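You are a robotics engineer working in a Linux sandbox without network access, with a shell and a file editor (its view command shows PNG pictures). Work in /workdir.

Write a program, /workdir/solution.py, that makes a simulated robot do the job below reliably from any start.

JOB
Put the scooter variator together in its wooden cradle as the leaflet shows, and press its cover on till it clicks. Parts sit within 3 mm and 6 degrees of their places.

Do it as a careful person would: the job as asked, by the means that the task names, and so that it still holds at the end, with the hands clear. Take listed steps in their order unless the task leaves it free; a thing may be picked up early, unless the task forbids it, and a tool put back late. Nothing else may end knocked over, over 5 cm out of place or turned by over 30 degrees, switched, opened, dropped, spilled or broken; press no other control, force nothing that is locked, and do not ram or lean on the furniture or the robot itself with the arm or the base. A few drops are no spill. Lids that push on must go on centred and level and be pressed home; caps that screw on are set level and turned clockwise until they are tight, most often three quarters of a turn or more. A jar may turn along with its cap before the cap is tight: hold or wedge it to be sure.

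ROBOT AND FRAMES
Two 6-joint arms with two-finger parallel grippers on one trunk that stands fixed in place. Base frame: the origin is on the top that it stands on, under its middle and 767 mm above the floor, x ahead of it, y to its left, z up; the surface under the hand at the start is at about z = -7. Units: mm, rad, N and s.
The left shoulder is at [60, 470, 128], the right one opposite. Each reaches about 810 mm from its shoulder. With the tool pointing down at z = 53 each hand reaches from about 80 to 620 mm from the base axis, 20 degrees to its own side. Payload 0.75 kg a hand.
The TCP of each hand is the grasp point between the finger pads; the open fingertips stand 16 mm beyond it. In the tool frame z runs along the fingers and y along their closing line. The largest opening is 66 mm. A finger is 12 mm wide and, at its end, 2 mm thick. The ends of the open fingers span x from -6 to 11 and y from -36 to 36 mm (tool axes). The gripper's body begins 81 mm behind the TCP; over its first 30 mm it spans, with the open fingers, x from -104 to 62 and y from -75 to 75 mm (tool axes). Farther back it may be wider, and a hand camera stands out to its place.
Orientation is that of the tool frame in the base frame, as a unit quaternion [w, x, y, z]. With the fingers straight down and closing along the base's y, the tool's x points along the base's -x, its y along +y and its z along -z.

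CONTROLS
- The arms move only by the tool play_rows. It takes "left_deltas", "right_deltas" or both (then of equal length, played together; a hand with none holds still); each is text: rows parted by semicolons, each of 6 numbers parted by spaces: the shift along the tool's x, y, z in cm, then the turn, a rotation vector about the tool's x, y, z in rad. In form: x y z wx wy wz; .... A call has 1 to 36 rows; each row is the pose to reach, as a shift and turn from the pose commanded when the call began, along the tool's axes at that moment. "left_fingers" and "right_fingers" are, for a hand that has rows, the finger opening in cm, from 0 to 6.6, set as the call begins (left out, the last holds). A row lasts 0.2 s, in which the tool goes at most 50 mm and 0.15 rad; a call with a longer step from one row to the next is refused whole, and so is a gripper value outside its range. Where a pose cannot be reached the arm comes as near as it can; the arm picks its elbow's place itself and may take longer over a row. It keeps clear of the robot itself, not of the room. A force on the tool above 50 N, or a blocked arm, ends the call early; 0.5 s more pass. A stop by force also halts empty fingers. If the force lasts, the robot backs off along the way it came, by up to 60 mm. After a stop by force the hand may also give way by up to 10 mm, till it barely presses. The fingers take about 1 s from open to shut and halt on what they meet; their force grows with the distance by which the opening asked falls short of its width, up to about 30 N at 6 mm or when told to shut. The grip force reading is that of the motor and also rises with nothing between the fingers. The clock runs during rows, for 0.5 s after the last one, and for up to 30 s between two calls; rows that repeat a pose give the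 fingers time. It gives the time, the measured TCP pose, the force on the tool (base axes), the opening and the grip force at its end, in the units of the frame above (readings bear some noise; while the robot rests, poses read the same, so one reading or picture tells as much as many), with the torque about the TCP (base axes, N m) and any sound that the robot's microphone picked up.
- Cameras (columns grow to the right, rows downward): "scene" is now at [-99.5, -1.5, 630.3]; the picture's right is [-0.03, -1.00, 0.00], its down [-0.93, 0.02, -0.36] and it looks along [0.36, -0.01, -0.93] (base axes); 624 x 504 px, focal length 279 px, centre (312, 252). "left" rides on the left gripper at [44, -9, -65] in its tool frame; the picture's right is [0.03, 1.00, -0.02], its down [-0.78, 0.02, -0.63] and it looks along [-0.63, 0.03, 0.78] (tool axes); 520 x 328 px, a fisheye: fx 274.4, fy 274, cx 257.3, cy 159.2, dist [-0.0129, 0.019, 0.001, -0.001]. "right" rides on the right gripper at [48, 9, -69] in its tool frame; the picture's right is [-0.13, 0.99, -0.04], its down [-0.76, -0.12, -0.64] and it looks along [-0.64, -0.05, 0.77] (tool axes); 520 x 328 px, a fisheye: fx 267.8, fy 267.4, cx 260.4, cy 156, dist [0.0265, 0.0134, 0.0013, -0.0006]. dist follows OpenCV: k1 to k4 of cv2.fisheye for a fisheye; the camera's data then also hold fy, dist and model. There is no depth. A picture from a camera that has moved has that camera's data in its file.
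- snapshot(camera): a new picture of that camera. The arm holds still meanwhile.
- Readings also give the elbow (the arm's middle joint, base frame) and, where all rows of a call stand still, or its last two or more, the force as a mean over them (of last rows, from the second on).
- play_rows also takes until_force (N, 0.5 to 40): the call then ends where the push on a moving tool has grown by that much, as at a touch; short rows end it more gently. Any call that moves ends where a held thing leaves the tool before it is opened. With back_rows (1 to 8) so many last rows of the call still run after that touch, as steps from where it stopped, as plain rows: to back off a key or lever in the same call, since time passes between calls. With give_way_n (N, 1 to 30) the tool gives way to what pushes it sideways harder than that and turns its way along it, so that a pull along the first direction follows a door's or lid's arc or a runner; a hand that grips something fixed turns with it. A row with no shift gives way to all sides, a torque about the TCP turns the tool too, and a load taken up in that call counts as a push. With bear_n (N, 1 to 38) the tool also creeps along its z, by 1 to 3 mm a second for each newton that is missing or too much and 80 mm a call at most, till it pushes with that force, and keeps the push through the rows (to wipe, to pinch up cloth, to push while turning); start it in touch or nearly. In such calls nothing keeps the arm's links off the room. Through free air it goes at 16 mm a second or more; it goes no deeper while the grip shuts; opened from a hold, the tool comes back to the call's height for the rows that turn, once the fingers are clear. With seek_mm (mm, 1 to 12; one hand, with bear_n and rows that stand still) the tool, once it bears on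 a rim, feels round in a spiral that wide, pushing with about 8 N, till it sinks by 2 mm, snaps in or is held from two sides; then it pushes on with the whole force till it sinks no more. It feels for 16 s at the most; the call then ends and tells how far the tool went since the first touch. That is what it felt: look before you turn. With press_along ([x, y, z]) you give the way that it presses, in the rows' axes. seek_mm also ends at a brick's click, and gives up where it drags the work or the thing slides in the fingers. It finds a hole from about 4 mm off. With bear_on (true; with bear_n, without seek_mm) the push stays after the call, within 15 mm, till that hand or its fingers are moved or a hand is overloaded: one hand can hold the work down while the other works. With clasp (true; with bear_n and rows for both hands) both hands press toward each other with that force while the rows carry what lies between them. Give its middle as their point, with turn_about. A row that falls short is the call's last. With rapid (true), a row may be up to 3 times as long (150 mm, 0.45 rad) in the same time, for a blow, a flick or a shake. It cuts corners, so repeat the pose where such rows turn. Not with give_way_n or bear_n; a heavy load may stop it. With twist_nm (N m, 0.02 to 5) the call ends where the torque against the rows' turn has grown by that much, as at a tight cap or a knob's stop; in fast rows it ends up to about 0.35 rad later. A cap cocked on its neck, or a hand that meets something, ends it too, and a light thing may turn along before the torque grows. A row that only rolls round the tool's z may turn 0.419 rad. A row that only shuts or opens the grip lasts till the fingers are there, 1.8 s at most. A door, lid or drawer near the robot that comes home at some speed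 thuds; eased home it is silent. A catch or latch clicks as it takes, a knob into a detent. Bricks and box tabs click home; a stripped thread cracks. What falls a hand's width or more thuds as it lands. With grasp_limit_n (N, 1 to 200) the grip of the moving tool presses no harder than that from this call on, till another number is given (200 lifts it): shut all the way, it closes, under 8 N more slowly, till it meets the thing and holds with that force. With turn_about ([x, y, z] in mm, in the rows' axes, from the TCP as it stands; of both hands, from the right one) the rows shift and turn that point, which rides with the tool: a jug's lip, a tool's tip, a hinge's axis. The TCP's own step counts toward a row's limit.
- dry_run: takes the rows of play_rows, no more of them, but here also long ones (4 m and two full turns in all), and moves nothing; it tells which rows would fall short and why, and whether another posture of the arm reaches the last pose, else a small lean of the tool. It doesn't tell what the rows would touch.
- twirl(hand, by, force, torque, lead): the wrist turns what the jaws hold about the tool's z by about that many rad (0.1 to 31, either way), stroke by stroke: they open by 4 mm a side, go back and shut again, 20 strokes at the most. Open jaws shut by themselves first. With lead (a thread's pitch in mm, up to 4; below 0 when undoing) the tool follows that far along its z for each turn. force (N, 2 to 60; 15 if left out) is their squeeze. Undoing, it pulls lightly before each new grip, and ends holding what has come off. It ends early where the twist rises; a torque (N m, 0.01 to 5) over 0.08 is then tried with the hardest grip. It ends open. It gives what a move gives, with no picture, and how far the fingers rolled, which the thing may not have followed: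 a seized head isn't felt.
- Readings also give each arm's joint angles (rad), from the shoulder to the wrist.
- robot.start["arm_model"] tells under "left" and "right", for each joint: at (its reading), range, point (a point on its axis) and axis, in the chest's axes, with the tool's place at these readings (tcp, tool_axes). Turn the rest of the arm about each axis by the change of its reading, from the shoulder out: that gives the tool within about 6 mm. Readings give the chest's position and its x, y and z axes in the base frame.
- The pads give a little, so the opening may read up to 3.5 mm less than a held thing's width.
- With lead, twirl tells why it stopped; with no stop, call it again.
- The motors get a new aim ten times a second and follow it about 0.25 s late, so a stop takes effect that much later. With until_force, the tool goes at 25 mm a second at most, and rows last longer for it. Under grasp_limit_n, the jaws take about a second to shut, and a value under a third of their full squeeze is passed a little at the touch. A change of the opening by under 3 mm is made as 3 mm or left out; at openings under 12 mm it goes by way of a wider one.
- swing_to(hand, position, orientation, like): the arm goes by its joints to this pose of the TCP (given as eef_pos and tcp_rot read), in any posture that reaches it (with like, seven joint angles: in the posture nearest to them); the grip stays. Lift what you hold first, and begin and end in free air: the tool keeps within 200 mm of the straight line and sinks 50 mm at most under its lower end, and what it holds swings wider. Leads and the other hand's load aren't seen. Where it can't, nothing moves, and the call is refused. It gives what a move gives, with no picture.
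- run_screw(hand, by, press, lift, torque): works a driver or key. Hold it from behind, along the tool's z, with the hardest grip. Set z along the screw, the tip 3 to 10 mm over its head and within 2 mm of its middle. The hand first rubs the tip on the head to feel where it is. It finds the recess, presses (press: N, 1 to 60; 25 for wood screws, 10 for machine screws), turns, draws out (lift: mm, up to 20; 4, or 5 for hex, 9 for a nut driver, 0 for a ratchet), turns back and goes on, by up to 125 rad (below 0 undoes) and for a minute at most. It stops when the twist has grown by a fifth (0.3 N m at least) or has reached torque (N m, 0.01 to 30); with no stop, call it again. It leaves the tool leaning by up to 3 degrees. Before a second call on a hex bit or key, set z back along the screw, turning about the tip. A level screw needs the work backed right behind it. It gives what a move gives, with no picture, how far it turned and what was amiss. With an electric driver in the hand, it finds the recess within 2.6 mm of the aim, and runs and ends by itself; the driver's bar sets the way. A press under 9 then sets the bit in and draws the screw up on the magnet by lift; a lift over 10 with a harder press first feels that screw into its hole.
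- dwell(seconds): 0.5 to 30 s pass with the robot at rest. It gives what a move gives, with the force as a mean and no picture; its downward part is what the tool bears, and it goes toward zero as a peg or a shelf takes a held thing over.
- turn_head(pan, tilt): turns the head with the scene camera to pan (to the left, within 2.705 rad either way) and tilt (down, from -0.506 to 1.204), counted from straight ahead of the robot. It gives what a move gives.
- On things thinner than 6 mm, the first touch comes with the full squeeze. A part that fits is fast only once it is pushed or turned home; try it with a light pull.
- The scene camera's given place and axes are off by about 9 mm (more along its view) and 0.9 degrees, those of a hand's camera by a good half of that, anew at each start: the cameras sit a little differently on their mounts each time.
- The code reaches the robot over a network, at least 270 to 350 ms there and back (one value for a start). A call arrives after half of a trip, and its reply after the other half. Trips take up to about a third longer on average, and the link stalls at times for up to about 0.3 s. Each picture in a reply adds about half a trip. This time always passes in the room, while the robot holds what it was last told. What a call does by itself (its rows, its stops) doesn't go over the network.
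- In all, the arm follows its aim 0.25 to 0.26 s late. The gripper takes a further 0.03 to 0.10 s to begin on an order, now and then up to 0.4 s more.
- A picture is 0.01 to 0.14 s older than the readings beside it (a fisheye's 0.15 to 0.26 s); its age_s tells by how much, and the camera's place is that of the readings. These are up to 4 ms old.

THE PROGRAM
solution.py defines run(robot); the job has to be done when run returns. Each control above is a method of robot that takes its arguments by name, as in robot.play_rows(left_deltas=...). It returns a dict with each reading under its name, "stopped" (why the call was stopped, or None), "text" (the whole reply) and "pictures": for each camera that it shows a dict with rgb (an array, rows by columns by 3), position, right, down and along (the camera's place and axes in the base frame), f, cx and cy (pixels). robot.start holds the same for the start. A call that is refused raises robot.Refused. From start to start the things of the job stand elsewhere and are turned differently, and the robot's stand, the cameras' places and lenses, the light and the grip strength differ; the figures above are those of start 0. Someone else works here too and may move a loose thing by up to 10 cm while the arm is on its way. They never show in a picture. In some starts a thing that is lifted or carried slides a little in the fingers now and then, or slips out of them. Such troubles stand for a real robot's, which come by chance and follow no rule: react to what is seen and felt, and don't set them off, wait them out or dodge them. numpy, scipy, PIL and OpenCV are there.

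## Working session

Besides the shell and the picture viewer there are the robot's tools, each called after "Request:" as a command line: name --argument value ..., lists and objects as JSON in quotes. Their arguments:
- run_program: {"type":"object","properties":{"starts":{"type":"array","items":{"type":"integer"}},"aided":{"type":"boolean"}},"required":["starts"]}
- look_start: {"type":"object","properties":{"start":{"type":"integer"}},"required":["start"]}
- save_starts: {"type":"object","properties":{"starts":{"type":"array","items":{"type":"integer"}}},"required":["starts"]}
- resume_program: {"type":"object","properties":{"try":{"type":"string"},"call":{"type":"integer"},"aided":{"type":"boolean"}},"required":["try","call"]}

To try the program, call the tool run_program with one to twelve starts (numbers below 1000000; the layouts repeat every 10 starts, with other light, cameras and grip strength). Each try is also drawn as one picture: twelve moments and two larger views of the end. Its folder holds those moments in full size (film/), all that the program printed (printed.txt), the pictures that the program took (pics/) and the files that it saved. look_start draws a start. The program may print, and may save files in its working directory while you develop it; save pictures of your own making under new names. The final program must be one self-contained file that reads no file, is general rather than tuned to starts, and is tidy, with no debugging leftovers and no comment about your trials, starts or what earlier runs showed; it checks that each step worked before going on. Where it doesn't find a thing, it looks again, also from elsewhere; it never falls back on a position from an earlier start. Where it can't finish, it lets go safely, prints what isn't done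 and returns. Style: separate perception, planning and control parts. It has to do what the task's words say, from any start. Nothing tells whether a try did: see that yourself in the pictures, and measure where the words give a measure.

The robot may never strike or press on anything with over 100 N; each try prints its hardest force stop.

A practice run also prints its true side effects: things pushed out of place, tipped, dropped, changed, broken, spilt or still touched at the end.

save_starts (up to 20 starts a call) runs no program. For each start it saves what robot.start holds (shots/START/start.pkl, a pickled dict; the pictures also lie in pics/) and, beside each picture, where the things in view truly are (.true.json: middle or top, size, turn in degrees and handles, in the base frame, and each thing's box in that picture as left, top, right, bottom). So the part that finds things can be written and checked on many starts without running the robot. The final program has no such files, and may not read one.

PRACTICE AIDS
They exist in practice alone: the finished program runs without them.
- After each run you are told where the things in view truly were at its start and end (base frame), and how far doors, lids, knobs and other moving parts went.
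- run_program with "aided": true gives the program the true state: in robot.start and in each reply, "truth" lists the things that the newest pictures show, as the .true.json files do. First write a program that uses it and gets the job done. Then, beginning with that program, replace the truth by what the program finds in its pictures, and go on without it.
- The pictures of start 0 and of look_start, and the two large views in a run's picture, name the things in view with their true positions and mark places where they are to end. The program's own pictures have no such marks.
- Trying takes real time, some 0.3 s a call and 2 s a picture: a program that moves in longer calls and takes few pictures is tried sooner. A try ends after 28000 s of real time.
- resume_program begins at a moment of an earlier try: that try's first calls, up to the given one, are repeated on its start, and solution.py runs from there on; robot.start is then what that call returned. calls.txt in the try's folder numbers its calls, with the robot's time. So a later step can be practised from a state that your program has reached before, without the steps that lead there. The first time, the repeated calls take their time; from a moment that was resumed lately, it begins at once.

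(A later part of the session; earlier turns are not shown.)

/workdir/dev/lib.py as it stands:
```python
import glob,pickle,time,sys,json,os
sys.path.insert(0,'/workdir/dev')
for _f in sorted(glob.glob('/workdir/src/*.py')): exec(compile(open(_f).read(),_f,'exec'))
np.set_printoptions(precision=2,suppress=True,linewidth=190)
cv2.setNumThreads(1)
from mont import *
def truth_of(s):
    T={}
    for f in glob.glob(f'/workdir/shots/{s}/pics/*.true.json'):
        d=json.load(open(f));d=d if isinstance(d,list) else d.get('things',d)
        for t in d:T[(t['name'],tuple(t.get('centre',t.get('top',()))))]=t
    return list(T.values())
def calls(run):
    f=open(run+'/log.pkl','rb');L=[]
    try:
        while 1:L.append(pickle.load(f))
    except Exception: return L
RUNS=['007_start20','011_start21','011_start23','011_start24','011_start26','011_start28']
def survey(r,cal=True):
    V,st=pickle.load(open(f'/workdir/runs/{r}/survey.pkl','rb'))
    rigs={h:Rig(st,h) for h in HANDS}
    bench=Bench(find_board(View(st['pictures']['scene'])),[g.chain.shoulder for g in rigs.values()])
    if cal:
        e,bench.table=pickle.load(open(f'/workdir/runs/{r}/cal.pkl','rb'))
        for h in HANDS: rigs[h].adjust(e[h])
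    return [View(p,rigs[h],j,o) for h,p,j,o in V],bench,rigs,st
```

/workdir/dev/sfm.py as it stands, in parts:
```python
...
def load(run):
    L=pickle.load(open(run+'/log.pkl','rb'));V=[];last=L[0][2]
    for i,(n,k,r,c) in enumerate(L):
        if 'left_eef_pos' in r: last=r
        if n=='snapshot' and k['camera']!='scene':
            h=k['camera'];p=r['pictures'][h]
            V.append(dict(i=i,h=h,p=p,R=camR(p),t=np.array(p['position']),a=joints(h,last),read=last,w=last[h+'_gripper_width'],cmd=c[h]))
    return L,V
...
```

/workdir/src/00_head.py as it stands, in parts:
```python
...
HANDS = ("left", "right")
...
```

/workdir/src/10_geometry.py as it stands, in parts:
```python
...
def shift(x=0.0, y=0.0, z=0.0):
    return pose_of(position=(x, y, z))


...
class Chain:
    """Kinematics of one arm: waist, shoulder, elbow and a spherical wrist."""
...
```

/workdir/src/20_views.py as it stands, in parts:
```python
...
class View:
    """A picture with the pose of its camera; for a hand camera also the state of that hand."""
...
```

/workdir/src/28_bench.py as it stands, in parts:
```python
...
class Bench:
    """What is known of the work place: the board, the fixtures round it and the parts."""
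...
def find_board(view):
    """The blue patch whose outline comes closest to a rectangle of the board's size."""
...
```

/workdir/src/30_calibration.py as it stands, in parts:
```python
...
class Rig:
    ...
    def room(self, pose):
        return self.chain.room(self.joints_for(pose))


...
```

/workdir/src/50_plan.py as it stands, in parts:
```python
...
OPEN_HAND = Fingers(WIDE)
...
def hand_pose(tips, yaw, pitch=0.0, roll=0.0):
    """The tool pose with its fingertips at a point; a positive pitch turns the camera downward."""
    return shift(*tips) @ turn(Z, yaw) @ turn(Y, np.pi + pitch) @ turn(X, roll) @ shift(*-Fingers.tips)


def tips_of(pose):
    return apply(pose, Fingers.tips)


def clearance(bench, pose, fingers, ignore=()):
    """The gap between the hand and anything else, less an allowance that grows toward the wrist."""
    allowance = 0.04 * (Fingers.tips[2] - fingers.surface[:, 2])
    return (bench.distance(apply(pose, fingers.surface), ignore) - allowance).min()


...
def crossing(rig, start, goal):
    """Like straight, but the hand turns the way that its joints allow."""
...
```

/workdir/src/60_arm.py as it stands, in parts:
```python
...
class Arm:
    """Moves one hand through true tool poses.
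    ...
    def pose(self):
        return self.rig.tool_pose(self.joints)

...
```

Request:
run_program --starts '[31,32,33,34,35,36,37,38,39,50,53,60]' --aided true

```text
start 31: the program ran to its end; ended at 184 s after 91 calls; force stops 0; side effects: none; picture: runs/012_start31/film.png
truly, at the start (base frame, mm): yellow roller middle [209.0, 223.0, 19.0], turned -156.0 degrees; yellow roller middle [194.0, 185.0, 19.0], turned -173.0 degrees; yellow roller middle [220.0, 129.0, 19.0], turned -7.0 degrees; yellow roller middle [245.0, 239.0, 19.0], turned 10.0 degrees; yellow roller middle [155.0, 271.0, 19.0], turned 171.0 degrees; yellow roller middle [277.0, 136.0, 19.0], turned 173.0 degrees; ramp plate middle [238.0, -76.0, 25.0], turned -49.0 degrees; slide piece middle [158.0, 144.0, 17.0], turned -56.0 degrees; slide piece middle [272.0, 186.0, 17.0], turned 29.0 degrees; variator cover middle [332.0, -135.0, 24.0], turned 160.0 degrees; rag middle [294.0, -403.0, 17.0], its own corners [[288.0, -393.0, 9.0], [322.0, -415.0, 0.0], [451.0, -370.0, 0.0], [222.0, -331.0, 5.0]], 45% lying open; variator leaflet middle [490.0, 48.0, 136.0], turned -83.0 degrees; variator pulley middle [270.0, 32.0, 31.0], turned -83.0 degrees; blue parts board middle [270.0, 32.0, 11.0], turned -83.0 degrees; drive plate middle [693.0, -292.0, 18.0], turned -84.0 degrees
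truly, at the end (base frame, mm): yellow roller middle [209.0, 223.0, 19.0], turned -156.0 degrees; yellow roller middle [194.0, 185.0, 19.0], turned -173.0 degrees; yellow roller middle [220.0, 129.0, 19.0], turned -7.0 degrees; yellow roller middle [245.0, 239.0, 19.0], turned 10.0 degrees; yellow roller middle [155.0, 271.0, 19.0], turned 171.0 degrees; yellow roller middle [277.0, 136.0, 19.0], turned 173.0 degrees; ramp plate middle [238.0, -76.0, 25.0], turned -49.0 degrees; slide piece middle [152.0, -26.0, 5.0], turned 47.0 degrees; slide piece middle [158.0, 144.0, 17.0], turned -56.0 degrees; slide piece middle [272.0, 186.0, 17.0], turned 29.0 degrees; variator cover middle [332.0, -135.0, 24.0], turned 160.0 degrees; variator pulley middle [270.0, 32.0, 31.0], turned -83.0 degrees; blue parts board middle [270.0, 32.0, 11.0], turned -83.0 degrees; rag middle [294.0, -403.0, 17.0], its own corners [[288.0, -393.0, 9.0], [322.0, -415.0, 0.0], [451.0, -370.0, 0.0], [222.0, -331.0, 5.0]], 45% lying open; variator leaflet middle [490.0, 48.0, 136.0], turned -83.0 degrees

start 32: the program ran to its end; ended at 185 s after 91 calls; force stops 0; side effects: none; picture: runs/012_start32/film.png
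truly, at the start (base frame, mm): yellow roller middle [183.0, 130.0, 11.0], turned -169.0 degrees; yellow roller middle [160.0, 15.0, 11.0], turned -84.0 degrees; yellow roller middle [310.0, -87.0, 11.0], turned 121.0 degrees; yellow roller middle [204.0, 224.0, 11.0], turned -8.0 degrees; yellow roller middle [208.0, 172.0, 11.0], turned 177.0 degrees; yellow roller middle [263.0, 127.0, 11.0], turned 109.0 degrees; ramp plate middle [224.0, -84.0, 17.0], turned -139.0 degrees; slide piece middle [177.0, 177.0, 9.0], turned -178.0 degrees; slide piece middle [147.0, 229.0, 9.0], turned -51.0 degrees; slide piece middle [115.0, 174.0, -2.0], turned 29.0 degrees; variator cover middle [300.0, -172.0, 16.0], turned 74.0 degrees; variator leaflet middle [473.0, 36.0, 128.0], turned -84.0 degrees; variator pulley middle [253.0, 21.0, 23.0], turned -84.0 degrees; blue parts board middle [253.0, 22.0, 3.0], turned -84.0 degrees; rag middle [273.0, -414.0, 9.0], its own corners [[267.0, -404.0, 0.0], [301.0, -426.0, -9.0], [431.0, -382.0, -8.0], [202.0, -341.0, -4.0]], 45% lying open; cylinder head middle [690.0, 225.0, 44.0], turned -59.0 degrees
truly, at the end (base frame, mm): yellow roller middle [183.0, 130.0, 11.0], turned -169.0 degrees; yellow roller middle [160.0, 15.0, 11.0], turned -84.0 degrees; yellow roller middle [310.0, -87.0, 11.0], turned 121.0 degrees; yellow roller middle [204.0, 224.0, 11.0], turned -8.0 degrees; yellow roller middle [208.0, 172.0, 11.0], turned 177.0 degrees; yellow roller middle [263.0, 127.0, 11.0], turned 109.0 degrees; ramp plate middle [224.0, -84.0, 17.0], turned -139.0 degrees; slide piece middle [177.0, 177.0, 9.0], turned -178.0 degrees; slide piece middle [147.0, 229.0, 9.0], turned -51.0 degrees; slide piece middle [115.0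, 174.0, -2.0], turned 29.0 degrees; variator cover middle [300.0, -172.0, 16.0], turned 74.0 degrees; variator pulley middle [253.0, 21.0, 23.0], turned -84.0 degrees; blue parts board middle [253.0, 22.0, 3.0], turned -84.0 degrees; rag middle [273.0, -414.0, 9.0], its own corners [[267.0, -404.0, 0.0], [301.0, -426.0, -9.0], [431.0, -382.0, -8.0], [202.0, -341.0, -4.0]], 45% lying open; variator leaflet middle [473.0, 36.0, 128.0], turned -84.0 degrees

start 33: the program ran to its end; ended at 190 s after 91 calls; force stops 0; side effects: none; picture: runs/012_start33/film.png
truly, at the start (base frame, mm): yellow roller middle [188.0, 245.0, 19.0], turned -160.0 degrees; yellow roller middle [197.0, 193.0, 19.0], turned 176.0 degrees; yellow roller middle [238.0, 145.0, 19.0], turned -2.0 degrees; yellow roller middle [272.0, 247.0, 19.0], turned -180.0 degrees; yellow roller middle [275.0, 197.0, 19.0], turned 0.0 degrees; yellow roller middle [298.0, 148.0, 19.0], turned -163.0 degrees; ramp plate middle [242.0, -90.0, 26.0], turned 9.0 degrees; slide piece middle [136.0, 298.0, 4.0], turned -27.0 degrees; slide piece middle [194.0, 316.0, 5.0], turned -167.0 degrees; slide piece middle [400.0, 330.0, 4.0], turned -58.0 degrees; variator cover middle [365.0, -163.0, 25.0], turned 93.0 degrees; variator leaflet middle [507.0, 33.0, 132.0], turned -86.0 degrees; variator pulley middle [287.0, 28.0, 32.0], turned -86.0 degrees; blue parts board middle [287.0, 28.0, 11.0], turned -86.0 degrees; rag middle [288.0, -408.0, 16.0], its own corners [[283.0, -397.0, 7.0], [316.0, -422.0, -2.0], [447.0, -383.0, -1.0], [220.0, -332.0, 3.0]], 45% lying open
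truly, at the end (base frame, mm): yellow roller middle [188.0, 245.0, 19.0], turned -160.0 degrees; yellow roller middle [197.0, 193.0, 19.0], turned 176.0 degrees; yellow roller middle [238.0, 145.0, 19.0], turned -2.0 degrees; yellow roller middle [272.0, 247.0, 19.0], turned -180.0 degrees; yellow roller middle [275.0, 197.0, 19.0], turned 0.0 degrees; ramp plate middle [242.0, -90.0, 26.0], turned 9.0 degrees; slide piece middle [136.0, 298.0, 4.0], turned -27.0 degrees; slide piece middle [194.0, 316.0, 5.0], turned -167.0 degrees; slide piece middle [400.0, 330.0, 4.0], turned -58.0 degrees; variator cover middle [365.0, -163.0, 25.0], turned 93.0 degrees; variator pulley middle [287.0, 28.0, 32.0], turned -86.0 degrees; blue parts board middle [287.0, 28.0, 11.0], turned -86.0 degrees; rag middle [288.0, -408.0, 16.0], its own corners [[283.0, -397.0, 7.0], [316.0, -422.0, -2.0], [447.0, -383.0, -1.0], [220.0, -332.0, 3.0]], 45% lying open; variator leaflet middle [507.0, 33.0, 132.0], turned -86.0 degrees; drive plate middle [669.0, -286.0, 15.0], turned -65.0 degrees

start 34: the program ran to its end; ended at 185 s after 89 calls; force stops 0; side effects: none; picture: runs/012_start34/film.png
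truly, at the start (base frame, mm): yellow roller middle [227.0, 199.0, 12.0], turned 96.0 degrees; yellow roller middle [190.0, 187.0, 12.0], turned -168.0 degrees; yellow roller middle [174.0, 144.0, 12.0], turned -174.0 degrees; yellow roller middle [223.0, 237.0, 12.0], turned 7.0 degrees; yellow roller middle [323.0, 178.0, 12.0], turned -124.0 degrees; yellow roller middle [232.0, 150.0, 12.0], turned -171.0 degrees; ramp plate middle [208.0, -80.0, 19.0], turned 60.0 degrees; slide piece middle [70.0, 216.0, -2.0], turned 17.0 degrees; slide piece middle [164.0, 241.0, 11.0], turned 97.0 degrees; slide piece middle [130.0, 182.0, 11.0], turned 174.0 degrees; variator cover middle [325.0, -142.0, 18.0], turned -65.0 degrees; variator pulley middle [245.0, 34.0, 25.0], turned -84.0 degrees; blue parts board middle [245.0, 34.0, 4.0], turned -84.0 degrees; variator leaflet middle [477.0, 38.0, 122.0], turned -84.0 degrees; rag middle [265.0, -401.0, 10.0], its own corners [[259.0, -391.0, 1.0], [292.0, -414.0, -8.0], [422.0, -370.0, -7.0], [193.0, -328.0, -3.0]], 45% lying open
truly, at the end (base frame, mm): yellow roller middle [227.0, 199.0, 12.0], turned 96.0 degrees; yellow roller middle [190.0, 187.0, 12.0], turned -168.0 degrees; yellow roller middle [174.0, 144.0, 12.0], turned -174.0 degrees; yellow roller middle [223.0, 237.0, 12.0], turned 7.0 degrees; yellow roller middle [323.0, 178.0, 12.0], turned -124.0 degrees; yellow roller middle [232.0, 150.0, 12.0], turned -171.0 degrees; ramp plate middle [208.0, -80.0, 19.0], turned 60.0 degrees; slide piece middle [70.0, 216.0, -2.0], turned 17.0 degrees; slide piece middle [164.0, 241.0, 11.0], turned 97.0 degrees; slide piece middle [130.0, 182.0, 11.0], turned 174.0 degrees; variator cover middle [325.0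, -142.0, 18.0], turned -65.0 degrees; variator pulley middle [245.0, 34.0, 25.0], turned -84.0 degrees; blue parts board middle [245.0, 34.0, 4.0], turned -84.0 degrees; rag middle [265.0, -401.0, 10.0], its own corners [[259.0, -391.0, 1.0], [292.0, -414.0, -8.0], [422.0, -370.0, -7.0], [193.0, -328.0, -3.0]], 45% lying open; variator leaflet middle [477.0, 38.0, 122.0], turned -84.0 degrees; drive plate middle [607.0, -275.0, 9.0], turned -50.0 degrees

start 35: the program ran to its end; ended at 171 s after 91 calls; force stops 0; side effects: none; picture: runs/012_start35/film.png
truly, at the start (base frame, mm): yellow roller middle [203.0, 114.0, 14.0], turned 73.0 degrees; yellow roller middle [230.0, 217.0, 14.0], turned 1.0 degrees; yellow roller middle [231.0, 168.0, 14.0], turned 1.0 degrees; yellow roller middle [290.0, 169.0, 14.0], turned -89.0 degrees; yellow roller middle [229.0, 266.0, 14.0], turned -1.0 degrees; yellow roller middle [202.0, 44.0, 14.0], turned -103.0 degrees; ramp plate middle [249.0, -98.0, 21.0], turned 78.0 degrees; slide piece middle [289.0, 218.0, 12.0], turned 109.0 degrees; slide piece middle [378.0, 256.0, 12.0], turned 131.0 degrees; slide piece middle [288.0, 259.0, 12.0], turned -101.0 degrees; variator cover middle [355.0, -159.0, 20.0], turned -80.0 degrees; variator pulley middle [292.0, 52.0, 27.0], turned -89.0 degrees; variator leaflet middle [527.0, 49.0, 116.0], turned -87.0 degrees; blue parts board middle [292.0, 52.0, 6.0], turned -89.0 degrees; rag middle [275.0, -384.0, 12.0], its own corners [[270.0, -373.0, 3.0], [302.0, -399.0, -6.0], [435.0, -366.0, -5.0], [210.0, -305.0, -1.0]], 45% lying open; drive plate middle [693.0, -256.0, 12.0], turned 124.0 degrees
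truly, at the end (base frame, mm): yellow roller middle [203.0, 114.0, 14.0], turned 73.0 degrees; yellow roller middle [230.0, 217.0, 14.0], turned 1.0 degrees; yellow roller middle [231.0, 168.0, 14.0], turned 1.0 degrees; yellow roller middle [290.0, 169.0, 14.0], turned -89.0 degrees; yellow roller middle [229.0, 266.0, 14.0], turned -1.0 degrees; yellow roller middle [202.0, 44.0, 14.0], turned -103.0 degrees; ramp plate middle [249.0, -98.0, 21.0], turned 78.0 degrees; slide piece middle [289.0, 218.0, 12.0], turned 109.0 degrees; slide piece middle [378.0, 256.0, 12.0], turned 131.0 degrees; slide piece middle [288.0, 259.0, 12.0], turned -101.0 degrees; variator cover middle [355.0, -159.0, 20.0], turned -80.0 degrees; variator pulley middle [292.0, 52.0, 27.0], turned -89.0 degrees; blue parts board middle [292.0, 52.0, 6.0], turned -89.0 degrees; rag middle [275.0, -384.0, 12.0], its own corners [[270.0, -373.0, 3.0], [302.0, -399.0, -6.0], [435.0, -366.0, -5.0], [210.0, -305.0, -1.0]], 45% lying open; variator leaflet middle [527.0, 49.0, 116.0], turned -87.0 degrees

start 36: the program ran to its end; ended at 195 s after 91 calls; force stops 0; side effects: none; picture: runs/012_start36/film.png
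truly, at the start (base frame, mm): yellow roller middle [167.0, 275.0, 16.0], turned -140.0 degrees; yellow roller middle [234.0, 255.0, 16.0], turned -8.0 degrees; yellow roller middle [219.0, 207.0, 16.0], turned -85.0 degrees; yellow roller middle [269.0, 296.0, 16.0], turned 175.0 degrees; yellow roller middle [293.0, 255.0, 16.0], turned -169.0 degrees; yellow roller middle [235.0, 341.0, 16.0], turned -68.0 degrees; ramp plate middle [263.0, -31.0, 23.0], turned -21.0 degrees; slide piece middle [277.0, 213.0, 14.0], turned 174.0 degrees; slide piece middle [211.0, 304.0, 14.0], turned 173.0 degrees; slide piece middle [370.0, 8.0, 14.0], turned -23.0 degrees; variator cover middle [365.0, -69.0, 22.0], turned 85.0 degrees; rag middle [297.0, -339.0, 14.0], its own corners [[291.0, -329.0, 5.0], [325.0, -352.0, -4.0], [455.0, -311.0, -3.0], [227.0, -264.0, 1.0]], 45% lying open; variator pulley middle [287.0, 97.0, 29.0], turned -85.0 degrees; blue parts board middle [287.0, 97.0, 8.0], turned -85.0 degrees; drive plate middle [669.0, -198.0, 14.0], turned -77.0 degrees; variator leaflet middle [512.0, 96.0, 125.0], turned -85.0 degrees
truly, at the end (base frame, mm): yellow roller middle [167.0, 275.0, 16.0], turned -140.0 degrees; yellow roller middle [234.0, 255.0, 16.0], turned -8.0 degrees; yellow roller middle [219.0, 207.0, 16.0], turned -85.0 degrees; yellow roller middle [269.0, 296.0, 16.0], turned 175.0 degrees; yellow roller middle [293.0, 255.0, 16.0], turned -169.0 degrees; yellow roller middle [235.0, 341.0, 16.0], turned -68.0 degrees; ramp plate middle [263.0, -31.0, 23.0], turned -21.0 degrees; slide piece middle [277.0, 213.0, 14.0], turned 174.0 degrees; slide piece middle [211.0, 304.0, 14.0], turned 173.0 degrees; slide piece middle [370.0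, 8.0, 14.0], turned -23.0 degrees; variator cover middle [365.0, -69.0, 22.0], turned 85.0 degrees; variator pulley middle [287.0, 97.0, 29.0], turned -85.0 degrees; blue parts board middle [287.0, 97.0, 8.0], turned -85.0 degrees; rag middle [297.0, -339.0, 14.0], its own corners [[291.0, -329.0, 5.0], [325.0, -352.0, -4.0], [455.0, -311.0, -3.0], [227.0, -264.0, 1.0]], 45% lying open; variator leaflet middle [512.0, 96.0, 125.0], turned -85.0 degrees

start 37: the program ran to its end; ended at 112 s after 57 calls; force stops 0; side effects: none; picture: runs/012_start37/film.png
truly, at the start (base frame, mm): yellow roller middle [203.0, 176.0, 13.0], turned 96.0 degrees; yellow roller middle [347.0, 271.0, 13.0], turned 113.0 degrees; yellow roller middle [209.0, 127.0, 13.0], turned -175.0 degrees; yellow roller middle [158.0, 254.0, 13.0], turned 146.0 degrees; yellow roller middle [261.0, 183.0, 13.0], turned 98.0 degrees; yellow roller middle [267.0, 134.0, 13.0], turned 4.0 degrees; ramp plate middle [252.0, -115.0, 20.0], turned -98.0 degrees; slide piece middle [363.0, 322.0, 0.0], turned -46.0 degrees; slide piece middle [233.0, 239.0, 12.0], turned 162.0 degrees; slide piece middle [197.0, 223.0, 12.0], turned -173.0 degrees; variator cover middle [355.0, -181.0, 19.0], turned -77.0 degrees; variator pulley middle [281.0, 19.0, 26.0], turned -83.0 degrees; variator leaflet middle [508.0, 39.0, 125.0], turned -82.0 degrees; blue parts board middle [281.0, 19.0, 6.0], turned -83.0 degrees; cylinder head middle [691.0, 205.0, 44.0], turned -112.0 degrees; rag middle [306.0, -417.0, 11.0], its own corners [[300.0, -406.0, 3.0], [334.0, -428.0, -6.0], [463.0, -383.0, -6.0], [233.0, -344.0, -1.0]], 45% lying open
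truly, at the end (base frame, mm): yellow roller middle [203.0, 176.0, 13.0], turned 96.0 degrees; yellow roller middle [347.0, 271.0, 13.0], turned 113.0 degrees; yellow roller middle [209.0, 127.0, 13.0], turned -175.0 degrees; yellow roller middle [158.0, 254.0, 13.0], turned 146.0 degrees; yellow roller middle [261.0, 183.0, 13.0], turned 98.0 degrees; yellow roller middle [267.0, 134.0, 13.0], turned 4.0 degrees; ramp plate middle [252.0, -115.0, 20.0], turned -98.0 degrees; slide piece middle [363.0, 322.0, 0.0], turned -46.0 degrees; slide piece middle [233.0, 239.0, 12.0], turned 162.0 degrees; slide piece middle [197.0, 223.0, 12.0], turned -173.0 degrees; variator cover middle [355.0, -181.0, 19.0], turned -77.0 degrees; variator pulley middle [281.0, 19.0, 26.0], turned -83.0 degrees; blue parts board middle [281.0, 19.0, 6.0], turned -83.0 degrees; variator leaflet middle [508.0, 39.0, 125.0], turned -82.0 degrees; rag middle [306.0, -417.0, 11.0], its own corners [[300.0, -406.0, 3.0], [334.0, -428.0, -6.0], [463.0, -383.0, -6.0], [233.0, -344.0, -1.0]], 45% lying open
EXC on.py", line 1084, in follow
    self.play(aims + aims[-1:], opening, **options)
    ~~~~~~~~~^^^^^^^^^^^^^^^^^^^^^^^^^^^^^^^^^^^^^^
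  File "solution.py", line 1074, in play
    raise Setback(f"the {self.hand} arm stopped: {reason}")
<run_path>.Setback: the left arm stopped: a pose was out of reach

start 38: the program ran to its end; ended at 182 s after 91 calls; force stops 0; side effects: none; picture: runs/012_start38/film.png
truly, at the start (base frame, mm): yellow roller middle [149.0, 246.0, 14.0], turned -137.0 degrees; yellow roller middle [184.0, 202.0, 14.0], turned -83.0 degrees; yellow roller middle [189.0, 155.0, 14.0], turned -173.0 degrees; yellow roller middle [212.0, 267.0, 14.0], turned 172.0 degrees; yellow roller middle [221.0, 204.0, 14.0], turned 175.0 degrees; yellow roller middle [247.0, 161.0, 14.0], turned 11.0 degrees; ramp plate middle [225.0, -71.0, 21.0], turned -99.0 degrees; slide piece middle [178.0, 271.0, 12.0], turned 179.0 degrees; slide piece middle [256.0, 334.0, 1.0], turned -105.0 degrees; slide piece middle [349.0, 41.0, 12.0], turned 105.0 degrees; variator cover middle [342.0, -157.0, 20.0], turned 9.0 degrees; rag middle [283.0, -389.0, 12.0], its own corners [[277.0, -379.0, 3.0], [311.0, -401.0, -6.0], [440.0, -356.0, -5.0], [211.0, -316.0, -1.0]], 45% lying open; drive plate middle [647.0, -282.0, 12.0], turned -69.0 degrees; variator leaflet middle [487.0, 53.0, 117.0], turned -84.0 degrees; variator pulley middle [260.0, 46.0, 27.0], turned -83.0 degrees
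truly, at the end (base frame, mm): yellow roller middle [149.0, 246.0, 14.0], turned -137.0 degrees; yellow roller middle [184.0, 202.0, 14.0], turned -83.0 degrees; yellow roller middle [189.0, 155.0, 14.0], turned -173.0 degrees; yellow roller middle [212.0, 267.0, 14.0], turned 172.0 degrees; yellow roller middle [221.0, 204.0, 14.0], turned 175.0 degrees; yellow roller middle [251.0, 131.0, 14.0], turned 15.0 degrees; ramp plate middle [225.0, -71.0, 21.0], turned -99.0 degrees; slide piece middle [178.0, 271.0, 12.0], turned 179.0 degrees; slide piece middle [256.0, 334.0, 1.0], turned -105.0 degrees; slide piece middle [349.0, 41.0, 12.0], turned 105.0 degrees; variator cover middle [342.0, -157.0, 20.0], turned 9.0 degrees; variator pulley middle [260.0, 46.0, 27.0], turned -83.0 degrees; blue parts board middle [260.0, 46.0, 6.0], turned -83.0 degrees; rag middle [283.0, -389.0, 12.0], its own corners [[277.0, -379.0, 3.0], [311.0, -401.0, -6.0], [440.0, -356.0, -5.0], [211.0, -316.0, -1.0]], 45% lying open; variator leaflet middle [487.0, 53.0, 117.0], turned -84.0 degrees; drive plate middle [647.0, -282.0, 12.0], turned -69.0 degrees

start 39: the program ran to its end; ended at 194 s after 91 calls; force stops 0; side effects: none; picture: runs/012_start39/film.png
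truly, at the start (base frame, mm): yellow roller middle [175.0, 219.0, 14.0], turned -176.0 degrees; yellow roller middle [181.0, 170.0, 14.0], turned 5.0 degrees; yellow roller middle [322.0, -110.0, 14.0], turned -131.0 degrees; yellow roller middle [233.0, 226.0, 14.0], turned -173.0 degrees; yellow roller middle [239.0, 178.0, 14.0], turned 4.0 degrees; yellow roller middle [225.0, 118.0, 14.0], turned 77.0 degrees; ramp plate middle [235.0, -107.0, 21.0], turned -65.0 degrees; slide piece middle [290.0, 106.0, 13.0], turned -36.0 degrees; slide piece middle [117.0, 65.0, 1.0], turned -98.0 degrees; slide piece middle [186.0, 128.0, 13.0], turned -79.0 degrees; variator cover middle [323.0, -201.0, 20.0], turned 7.0 degrees; variator leaflet middle [479.0, 62.0, 131.0], turned -83.0 degrees; variator pulley middle [259.0, 12.0, 27.0], turned -83.0 degrees; blue parts board middle [259.0, 12.0, 6.0], turned -83.0 degrees; rag middle [285.0, -423.0, 12.0], its own corners [[278.0, -413.0, 3.0], [313.0, -435.0, -6.0], [442.0, -389.0, -5.0], [212.0, -351.0, -1.0]], 45% lying open; drive plate middle [673.0, -316.0, 11.0], turned -54.0 degrees
truly, at the end (base frame, mm): yellow roller middle [175.0, 219.0, 14.0], turned -176.0 degrees; yellow roller middle [181.0, 170.0, 14.0], turned 5.0 degrees; yellow roller middle [322.0, -110.0, 14.0], turned -131.0 degrees; yellow roller middle [233.0, 226.0, 14.0], turned -173.0 degrees; yellow roller middle [239.0, 178.0, 14.0], turned 4.0 degrees; yellow roller middle [225.0, 118.0, 14.0], turned 77.0 degrees; ramp plate middle [235.0, -107.0, 21.0], turned -65.0 degrees; slide piece middle [290.0, 106.0, 13.0], turned -36.0 degrees; slide piece middle [117.0, 65.0, 1.0], turned -98.0 degrees; slide piece middle [186.0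, 128.0, 13.0], turned -79.0 degrees; variator cover middle [323.0, -201.0, 20.0], turned 7.0 degrees; variator pulley middle [259.0, 12.0, 27.0], turned -83.0 degrees; blue parts board middle [259.0, 12.0, 6.0], turned -83.0 degrees; rag middle [285.0, -423.0, 12.0], its own corners [[278.0, -413.0, 3.0], [313.0, -435.0, -6.0], [442.0, -389.0, -5.0], [212.0, -351.0, -1.0]], 45% lying open; variator leaflet middle [479.0, 62.0, 131.0], turned -83.0 degrees; clutch drum middle [701.0, -25.0, 43.0], turned -99.0 degrees

start 50: the program ran to its end; ended at 184 s after 91 calls; force stops 0; side effects: none; picture: runs/012_start50/film.png
truly, at the start (base frame, mm): yellow roller middle [248.0, 234.0, 13.0], turned 179.0 degrees; yellow roller middle [248.0, 169.0, 13.0], turned 179.0 degrees; yellow roller middle [247.0, 139.0, 13.0], turned 179.0 degrees; yellow roller middle [288.0, 228.0, 13.0], turned 176.0 degrees; yellow roller middle [377.0, 274.0, 13.0], turned 153.0 degrees; yellow roller middle [304.0, 138.0, 13.0], turned -1.0 degrees; ramp plate middle [251.0, -104.0, 20.0], turned 58.0 degrees; slide piece middle [176.0, 70.0, -1.0], turned -7.0 degrees; slide piece middle [329.0, 175.0, 11.0], turned -12.0 degrees; slide piece middle [178.0, 95.0, -1.0], turned -8.0 degrees; variator cover middle [334.0, -180.0, 19.0], turned -83.0 degrees; variator pulley middle [302.0, 24.0, 25.0], turned -91.0 degrees; blue parts board middle [302.0, 24.0, 5.0], turned -91.0 degrees; variator leaflet middle [523.0, 10.0, 131.0], turned -91.0 degrees; rag middle [268.0, -411.0, 11.0], its own corners [[264.0, -400.0, 3.0], [294.0, -427.0, -7.0], [428.0, -399.0, -6.0], [206.0, -329.0, -1.0]], 45% lying open
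truly, at the end (base frame, mm): yellow roller middle [248.0, 234.0, 13.0], turned 179.0 degrees; yellow roller middle [248.0, 169.0, 13.0], turned 179.0 degrees; yellow roller middle [247.0, 139.0, 13.0], turned 179.0 degrees; yellow roller middle [288.0, 228.0, 13.0], turned 176.0 degrees; yellow roller middle [377.0, 274.0, 13.0], turned 153.0 degrees; yellow roller middle [304.0, 138.0, 13.0], turned -1.0 degrees; ramp plate middle [251.0, -104.0, 20.0], turned 58.0 degrees; slide piece middle [176.0, 70.0, -1.0], turned -7.0 degrees; slide piece middle [329.0, 175.0, 11.0], turned -12.0 degrees; slide piece middle [178.0, 95.0, -1.0], turned -8.0 degrees; variator cover middle [334.0, -180.0, 19.0], turned -83.0 degrees; variator pulley middle [302.0, 24.0, 25.0], turned -91.0 degrees; blue parts board middle [302.0, 24.0, 5.0], turned -91.0 degrees; rag middle [268.0, -411.0, 11.0], its own corners [[264.0, -400.0, 3.0], [294.0, -427.0, -7.0], [428.0, -399.0, -6.0], [206.0, -329.0, -1.0]], 45% lying open; variator leaflet middle [523.0, 10.0, 131.0], turned -91.0 degrees

start 53: the program ran to its end; ended at 187 s after 91 calls; force stops 0; side effects: none; picture: runs/012_start53/film.png
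truly, at the start (base frame, mm): yellow roller middle [188.0, 245.0, 19.0], turned -160.0 degrees; yellow roller middle [197.0, 193.0, 19.0], turned 176.0 degrees; yellow roller middle [238.0, 145.0, 19.0], turned -2.0 degrees; yellow roller middle [272.0, 247.0, 19.0], turned -180.0 degrees; yellow roller middle [275.0, 197.0, 19.0], turned 0.0 degrees; yellow roller middle [298.0, 148.0, 19.0], turned -163.0 degrees; ramp plate middle [242.0, -90.0, 26.0], turned 9.0 degrees; slide piece middle [124.0, 296.0, 5.0], turned 47.0 degrees; slide piece middle [194.0, 316.0, 5.0], turned -167.0 degrees; slide piece middle [397.0, 329.0, 4.0], turned -102.0 degrees; variator cover middle [365.0, -163.0, 25.0], turned 93.0 degrees; variator pulley middle [287.0, 28.0, 32.0], turned -86.0 degrees; blue parts board middle [287.0, 28.0, 11.0], turned -86.0 degrees; variator leaflet middle [507.0, 33.0, 132.0], turned -86.0 degrees; cylinder head middle [704.0, 219.0, 49.0], turned -93.0 degrees
truly, at the end (base frame, mm): yellow roller middle [188.0, 245.0, 19.0], turned -160.0 degrees; yellow roller middle [197.0, 193.0, 19.0], turned 176.0 degrees; yellow roller middle [238.0, 145.0, 19.0], turned -2.0 degrees; yellow roller middle [272.0, 247.0, 19.0], turned -180.0 degrees; yellow roller middle [275.0, 197.0, 19.0], turned 0.0 degrees; ramp plate middle [242.0, -90.0, 26.0], turned 9.0 degrees; slide piece middle [124.0, 296.0, 5.0], turned 47.0 degrees; slide piece middle [397.0, 329.0, 4.0], turned -102.0 degrees; variator cover middle [365.0, -163.0, 25.0], turned 93.0 degrees; variator pulley middle [287.0, 28.0, 32.0], turned -86.0 degrees; blue parts board middle [287.0, 28.0, 11.0], turned -86.0 degrees; rag middle [288.0, -408.0, 16.0], its own corners [[283.0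, -397.0, 7.0], [316.0, -422.0, -2.0], [447.0, -383.0, -1.0], [220.0, -332.0, 3.0]], 45% lying open; variator leaflet middle [507.0, 33.0, 132.0], turned -86.0 degrees; drive plate middle [669.0, -286.0, 15.0], turned -65.0 degrees

start 60: the program ran to its end; ended at 185 s after 91 calls; force stops 0; side effects: none; picture: runs/012_start60/film.png
truly, at the start (base frame, mm): yellow roller middle [248.0, 234.0, 13.0], turned 179.0 degrees; yellow roller middle [248.0, 169.0, 13.0], turned 179.0 degrees; yellow roller middle [247.0, 139.0, 13.0], turned 179.0 degrees; yellow roller middle [288.0, 228.0, 13.0], turned 176.0 degrees; yellow roller middle [377.0, 274.0, 13.0], turned 153.0 degrees; yellow roller middle [304.0, 138.0, 13.0], turned -1.0 degrees; ramp plate middle [251.0, -104.0, 20.0], turned 58.0 degrees; slide piece middle [179.0, 65.0, 0.0], turned -83.0 degrees; slide piece middle [329.0, 175.0, 11.0], turned -12.0 degrees; slide piece middle [164.0, 91.0, -1.0], turned 25.0 degrees; variator cover middle [334.0, -180.0, 19.0], turned -83.0 degrees; variator pulley middle [302.0, 24.0, 25.0], turned -91.0 degrees; variator leaflet middle [523.0, 10.0, 131.0], turned -91.0 degrees; blue parts board middle [302.0, 24.0, 5.0], turned -91.0 degrees; rag middle [268.0, -411.0, 11.0], its own corners [[264.0, -400.0, 3.0], [294.0, -427.0, -7.0], [428.0, -399.0, -6.0], [206.0, -329.0, -1.0]], 45% lying open
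truly, at the end (base frame, mm): yellow roller middle [248.0, 234.0, 13.0], turned 179.0 degrees; yellow roller middle [248.0, 169.0, 13.0], turned 179.0 degrees; yellow roller middle [247.0, 139.0, 13.0], turned 179.0 degrees; yellow roller middle [288.0, 228.0, 13.0], turned 176.0 degrees; yellow roller middle [377.0, 274.0, 13.0], turned 153.0 degrees; yellow roller middle [304.0, 138.0, 13.0], turned -1.0 degrees; ramp plate middle [251.0, -104.0, 20.0], turned 58.0 degrees; slide piece middle [179.0, 65.0, 0.0], turned -83.0 degrees; slide piece middle [329.0, 175.0, 11.0], turned -12.0 degrees; slide piece middle [164.0, 91.0, -1.0], turned 25.0 degrees; variator cover middle [334.0, -180.0, 19.0], turned -83.0 degrees; variator pulley middle [302.0, 24.0, 25.0], turned -91.0 degrees; blue parts board middle [302.0, 24.0, 5.0], turned -91.0 degrees; rag middle [268.0, -411.0, 11.0], its own corners [[264.0, -400.0, 3.0], [294.0, -427.0, -7.0], [428.0, -399.0, -6.0], [206.0, -329.0, -1.0]], 45% lying open; variator leaflet middle [523.0, 10.0, 131.0], turned -91.0 degrees; clutch drum middle [749.0, -89.0, 43.0], turned -117.0 degrees
```

```bash
cd /workdir; export OMP_NUM_THREADS=1 OPENBLAS_NUM_THREADS=1; grep -h -E "!!|route" runs/012*/log.txt | cut -c1-400; cat runs/012_start31/log.txt; cat > dev/t.py <<'E'
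from lib import *
L=calls('runs/012_start38');last=None
for i,(n,k,r) in enumerate(L):
    if 'left_eef_pos' in r: p=(r['time_s'],r['left_eef_pos'])
    for t in r.get('truth') or []:
        if 'roller' in t['name'] and t['centre'][0]>240:
            if t['centre']!=last: print(i,n,p,t['centre'],'prev seen',globals().get('q'));last=t['centre']
            q=(i,p)
print([ (n,bool(r.get('truth'))) for n,k,r in L[5:9]])
L=calls('runs/012_start37');ch=Chain(L[0][2],'left')
for n,k,r in L[-4:]:
    if n!='snapshot':print(n,r['left_eef_pos'],r['left_joint angles'],len(k.get('left_deltas','').split(';')))
print(ch.low,ch.high)
E
python dev/t.py
```

```text
[20 41] no route
[3 4] no route
[3 4] no route
[3 4] no route
[3 4] no route
[3 4] no route
[3 4] no route
[3 4] no route
[3 4] no route
[3 4] no route
[3 4] no route
[3 4] no route
[3 4] no route
[3 4] no route
[3 4] no route
[3 4] no route
[3 4] no route
[56 111] !! play_rows None ['left hand out of reach, approached as far as the arm can: row 7 (row 7: the arm would meet the other arm; short by 11.0 mm and 0.035 rad)']
[61 111] 3 0.08541021100000101
[67 134] 3 0.07796856999999946
[73 144] 3 0.07472814800000016
[79 158] 3 0.08229360200000002
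[85 170] 3 0.0726300369999997
[91 183] end; cpu 12
0 start (0.0, [337.3, 386.6, 295.0]) [247.0, 161.0, 14.0] prev seen None
80 play_rows (161.7, [130.0, 225.5, 63.4]) [251.0, 131.0, 14.0] prev seen (79, (157.5, [325.8, 38.3, 55.0]))
[('play_rows', True), ('snapshot', True), ('play_rows', True), ('snapshot', True)]
play_rows [184.8, 151.6, 55.1] [1.389, 0.199, 0.0, 1.969, -0.363, 1.157, -2.557] 16
play_rows [280.4, 15.1, 86.5] [1.11, 0.578, 0.0, 1.197, 0.024, 1.377, -2.539] 9
swing_to [279.7, 16.0, 83.0] [1.11, 0.585, 0.0, 1.197, 0.024, 1.381, -2.539] 1
[-3.05 -1.82  0.03 -3.05 -1.83 -3.05] [3.05 1.22 3.11 3.05 2.2  3.05]
```

```bash
cd /workdir; export OMP_NUM_THREADS=1 OPENBLAS_NUM_THREADS=1; grep -l route runs/012*/log.txt; cat > dev/t.py <<'E'
from lib import *
L=calls('runs/012_start37');st=L[0][2]
class R: start=st
a=Arm(R,'right');bench=Bench(find_board(View(st['pictures']['scene'])),[Chain(st,h).shoulder for h in HANDS])
print(a.pose,a.joints)
start=a.pose;goal=hand_pose((290,-440,170),0);top=max(tips_of(start)[2],170)
print(clearance(bench,start,OPEN_HAND))
for level in (-np.inf,top+30,top+80):
    up, over = (shift(z=max(0, level - tips_of(pose)[2])) @ pose for pose in (start, goal))
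    across = crossing(a.rig, up, over)
    print(np.array([clearance(bench,p,OPEN_HAND) for p in [up]+across]),np.array([a.rig.room(p) for p in across]))
for s in range(20):
    st=pickle.load(open(f'shots/{s}/start.pkl','rb'));R.start=st
    bench=Bench(find_board(View(st['pictures']['scene'])),[Chain(st,h).shoulder for h in HANDS])
    print(s,*[(Arm(R,h).pose[:3,3].round(),round(clearance(bench,Arm(R,h).pose,OPEN_HAND))) for h in HANDS])
E
python dev/t.py
```

```text
runs/012_start34/log.txt
runs/012_start37/log.txt
[[ -1.    -0.    -0.01 351.45]
 [ -0.     1.    -0.01 -32.83]
 [  0.01  -0.01  -1.   223.44]
 [  0.     0.     0.     1.  ]] [0.98 0.83 0.27 0.   2.06 0.98]
105.66123563620098
[105.66 110.28 114.91 119.57 124.24 128.93 133.64 138.36 143.44 152.7  159.85 143.09 129.02 118.06 110.53] [0.37 0.48 0.55 0.6  0.64 0.68 0.7  0.72 0.74 0.75 0.76 0.76 0.76 0.77]
[122.   128.07 134.17 140.28 146.41 152.56 158.73 164.9  171.39 181.38 192.27 179.18 168.21 160.12 155.25] [0.12 0.33 0.41 0.46 0.49 0.52 0.54 0.55 0.56 0.56 0.56 0.55 0.55 0.54]
[149.89 155.64 161.52 167.53 173.65 179.79 185.96 192.13 198.58 208.09 215.66 203.46 193.76 186.78 182.62] [-0.2  -0.2   0.18  0.26  0.31  0.34  0.37  0.38  0.39  0.39  0.39  0.39  0.38  0.38]
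0 (array([313., 277., 266.]), 195) (array([345., -75., 223.]), 140)
1 (array([317., 273., 254.]), 131) (array([ 396., -471.,  203.]), 193)
2 (array([302., 183., 246.]), 112) (array([ 334., -112.,  256.]), 119)
3 (array([381., 431., 278.]), 137) (array([287., -24., 229.]), 170)
4 (array([294., 298., 353.]), 196) (array([289.,   2., 223.]), 149)
5 (array([283., 213., 301.]), 224) (array([287., -25., 224.]), 180)
6 (array([374., 463., 303.]), 140) (array([ 396., -470.,  204.]), 194)
7 (array([329., 258., 226.]), 104) (array([281., -65., 252.]), 182)
8 (array([353., 469., 265.]), 133) (array([288.,  -6., 224.]), 135)
9 (array([325., 138., 274.]), 134) (array([ 326., -134.,  226.]), 136)
10 (array([343., 239., 225.]), 131) (array([347., -66., 223.]), 119)
11 (array([371., 367., 284.]), 102) (array([287., -32., 252.]), 182)
12 (array([314., 161., 222.]), 108) (array([348., -62., 221.]), 98)
13 (array([367., 403., 310.]), 151) (array([289.,  -3., 229.]), 174)
14 (array([283., 212., 317.]), 164) (array([352., -37., 223.]), 78)
15 (array([293., 299., 319.]), 209) (array([348., -53., 224.]), 117)
16 (array([318., 482., 256.]), 160) (array([ 396., -470.,  204.]), 194)
17 (array([287., 207., 285.]), 181) (array([349., -51., 224.]), 120)
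18 (array([311., 347., 278.]), 132) (array([288., -13., 224.]), 153)
19 (array([315., 160., 267.]), 128) (array([271., -98., 280.]), 180)
```

```bash
cd /workdir; export OMP_NUM_THREADS=1 OPENBLAS_NUM_THREADS=1; cat > dev/t.py <<'E'
from lib import *
L=calls('runs/012_start37')
for n,k,r in L[:4]: print(n,k if n=='swing_to' else '',r['time_s'],r['right_eef_pos'],r['right_joint angles'],r['left_eef_pos'],r['left_joint angles'])
for d in sorted(glob.glob('runs/012*')):
    f=open(d+'/log.pkl','rb');L=[pickle.load(f) for _ in range(5)]
    print(d,[round(x[2]['time_s'],1) for x in L],np.subtract(L[1][2]['left_joint angles'],L[0][2]['left_joint angles']),np.subtract(L[3][2]['right_joint angles'],L[0][2]['right_joint angles']))
L=calls('runs/012_start34')
for n,k,r in L[17:23]:
    if n!='snapshot': print(n,r['time_s'],r['right_eef_pos'],r['right_joint angles'])
E
python dev/t.py
```

```text
start  0.0 [351.4, -32.9, 223.3] [0.983, 0.827, 0.0, 0.272, 0.002, 2.058, 0.979] [378.2, 336.5, 254.5] [0.398, -0.035, 0.0, 1.525, -0.002, 1.667, 0.394]
swing_to {'hand': 'left', 'position': [378.22725620013904, 336.5870536979223, 254.53568880003778], 'orientation': [-0.006468116909427738, 0.0016452565935138363, 0.9999705712456157, 0.0037832839048399037], 'like': [0.398, -0.035, 0.0, 1.525, -0.002, 1.667, 0.394]} 1.0 [352.2, -32.5, 217.0] [0.983, 0.827, 0.0, 0.297, -0.002, 2.046, 0.979] [378.8, 336.4, 253.2] [0.398, -0.031, 0.0, 1.527, -0.002, 1.663, 0.394]
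play_rows  3.4 [352.2, -32.4, 216.8] [0.983, 0.827, 0.0, 0.298, -0.002, 2.046, 0.979] [290.5, 438.0, 186.7] [0.136, -0.415, 0.0, 2.119, 0.002, 1.429, 0.134]
swing_to {'hand': 'right', 'position': [351.44991915644636, -32.82961839474996, 223.43847862272344], 'orientation': [-0.004904096064147283, -0.0016410618475296954, 0.9999663881050693, -0.006362343743303917], 'like': [0.983, 0.827, 0.0, 0.272, 0.002, 2.058, 0.979]} 4.5 [351.5, -32.0, 214.6] [0.983, 0.829, 0.0, 0.302, 0.003, 2.046, 0.979] [290.5, 438.0, 186.7] [0.136, -0.415, 0.0, 2.119, 0.002, 1.429, 0.134]
runs/012_start31 [0.0, 0.9, 3.4, 4.5, 6.8] [-0.  0.  0.  0.  0.  0.  0.] [0. 0. 0. 0. 0. 0. 0.]
runs/012_start32 [0.0, 0.9, 4.0, 5.1, 8.9] [0. 0. 0. 0. 0. 0. 0.] [-0.    0.01  0.    0.   -0.    0.    0.  ]
runs/012_start33 [0.0, 1.0, 3.5, 4.6, 8.8] [0. 0. 0. 0. 0. 0. 0.] [ 0.    0.    0.    0.02  0.   -0.01  0.  ]
runs/012_start34 [0.0, 1.0, 3.7, 4.9, 9.4] [0. 0. 0. 0. 0. 0. 0.] [ 0.    0.    0.    0.01  0.   -0.    0.  ]
runs/012_start35 [0.0, 0.9, 3.7, 4.7, 8.9] [0. 0. 0. 0. 0. 0. 0.] [ 0.    0.01  0.    0.   -0.   -0.    0.  ]
runs/012_start36 [0.0, 1.0, 3.9, 5.0, 7.3] [0. 0. 0. 0. 0. 0. 0.] [0. 0. 0. 0. 0. 0. 0.]
runs/012_start37 [0.0, 1.0, 3.4, 4.5, 10.7] [ 0.  0.  0.  0.  0. -0.  0.] [ 0.    0.    0.    0.03  0.   -0.01  0.  ]
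runs/012_start38 [0.0, 0.9, 3.4, 4.4, 6.6] [0. 0. 0. 0. 0. 0. 0.] [0. 0. 0. 0. 0. 0. 0.]
runs/012_start39 [0.0, 1.0, 4.7, 5.9, 9.5] [0. 0. 0. 0. 0. 0. 0.] [ 0.  0.  0.  0.  0. -0.  0.]
runs/012_start50 [0.0, 1.0, 4.2, 5.3, 9.8] [0. 0. 0. 0. 0. 0. 0.] [0. 0. 0. 0. 0. 0. 0.]
runs/012_start53 [0.0, 1.0, 3.5, 4.5, 8.8] [0. 0. 0. 0. 0. 0. 0.] [0.   0.01 0.   0.   0.   0.   0.  ]
runs/012_start60 [0.0, 1.0, 4.1, 5.2, 9.2] [0. 0. 0. 0. 0. 0. 0.] [ 0.    0.01  0.    0.    0.   -0.    0.  ]
play_rows 37.0 [235.0, -38.3, 134.8] [1.077, 0.77, 0.0, 0.787, 0.29, 2.044, 0.042]
play_rows 41.0 [42.4, -179.1, 125.8] [1.859, -0.239, 0.0, 2.224, -0.386, 1.072, 0.461]
play_rows 46.2 [170.6, -47.5, 133.9] [1.269, 0.691, 0.0, 0.932, 0.113, 2.046, 0.787]
```

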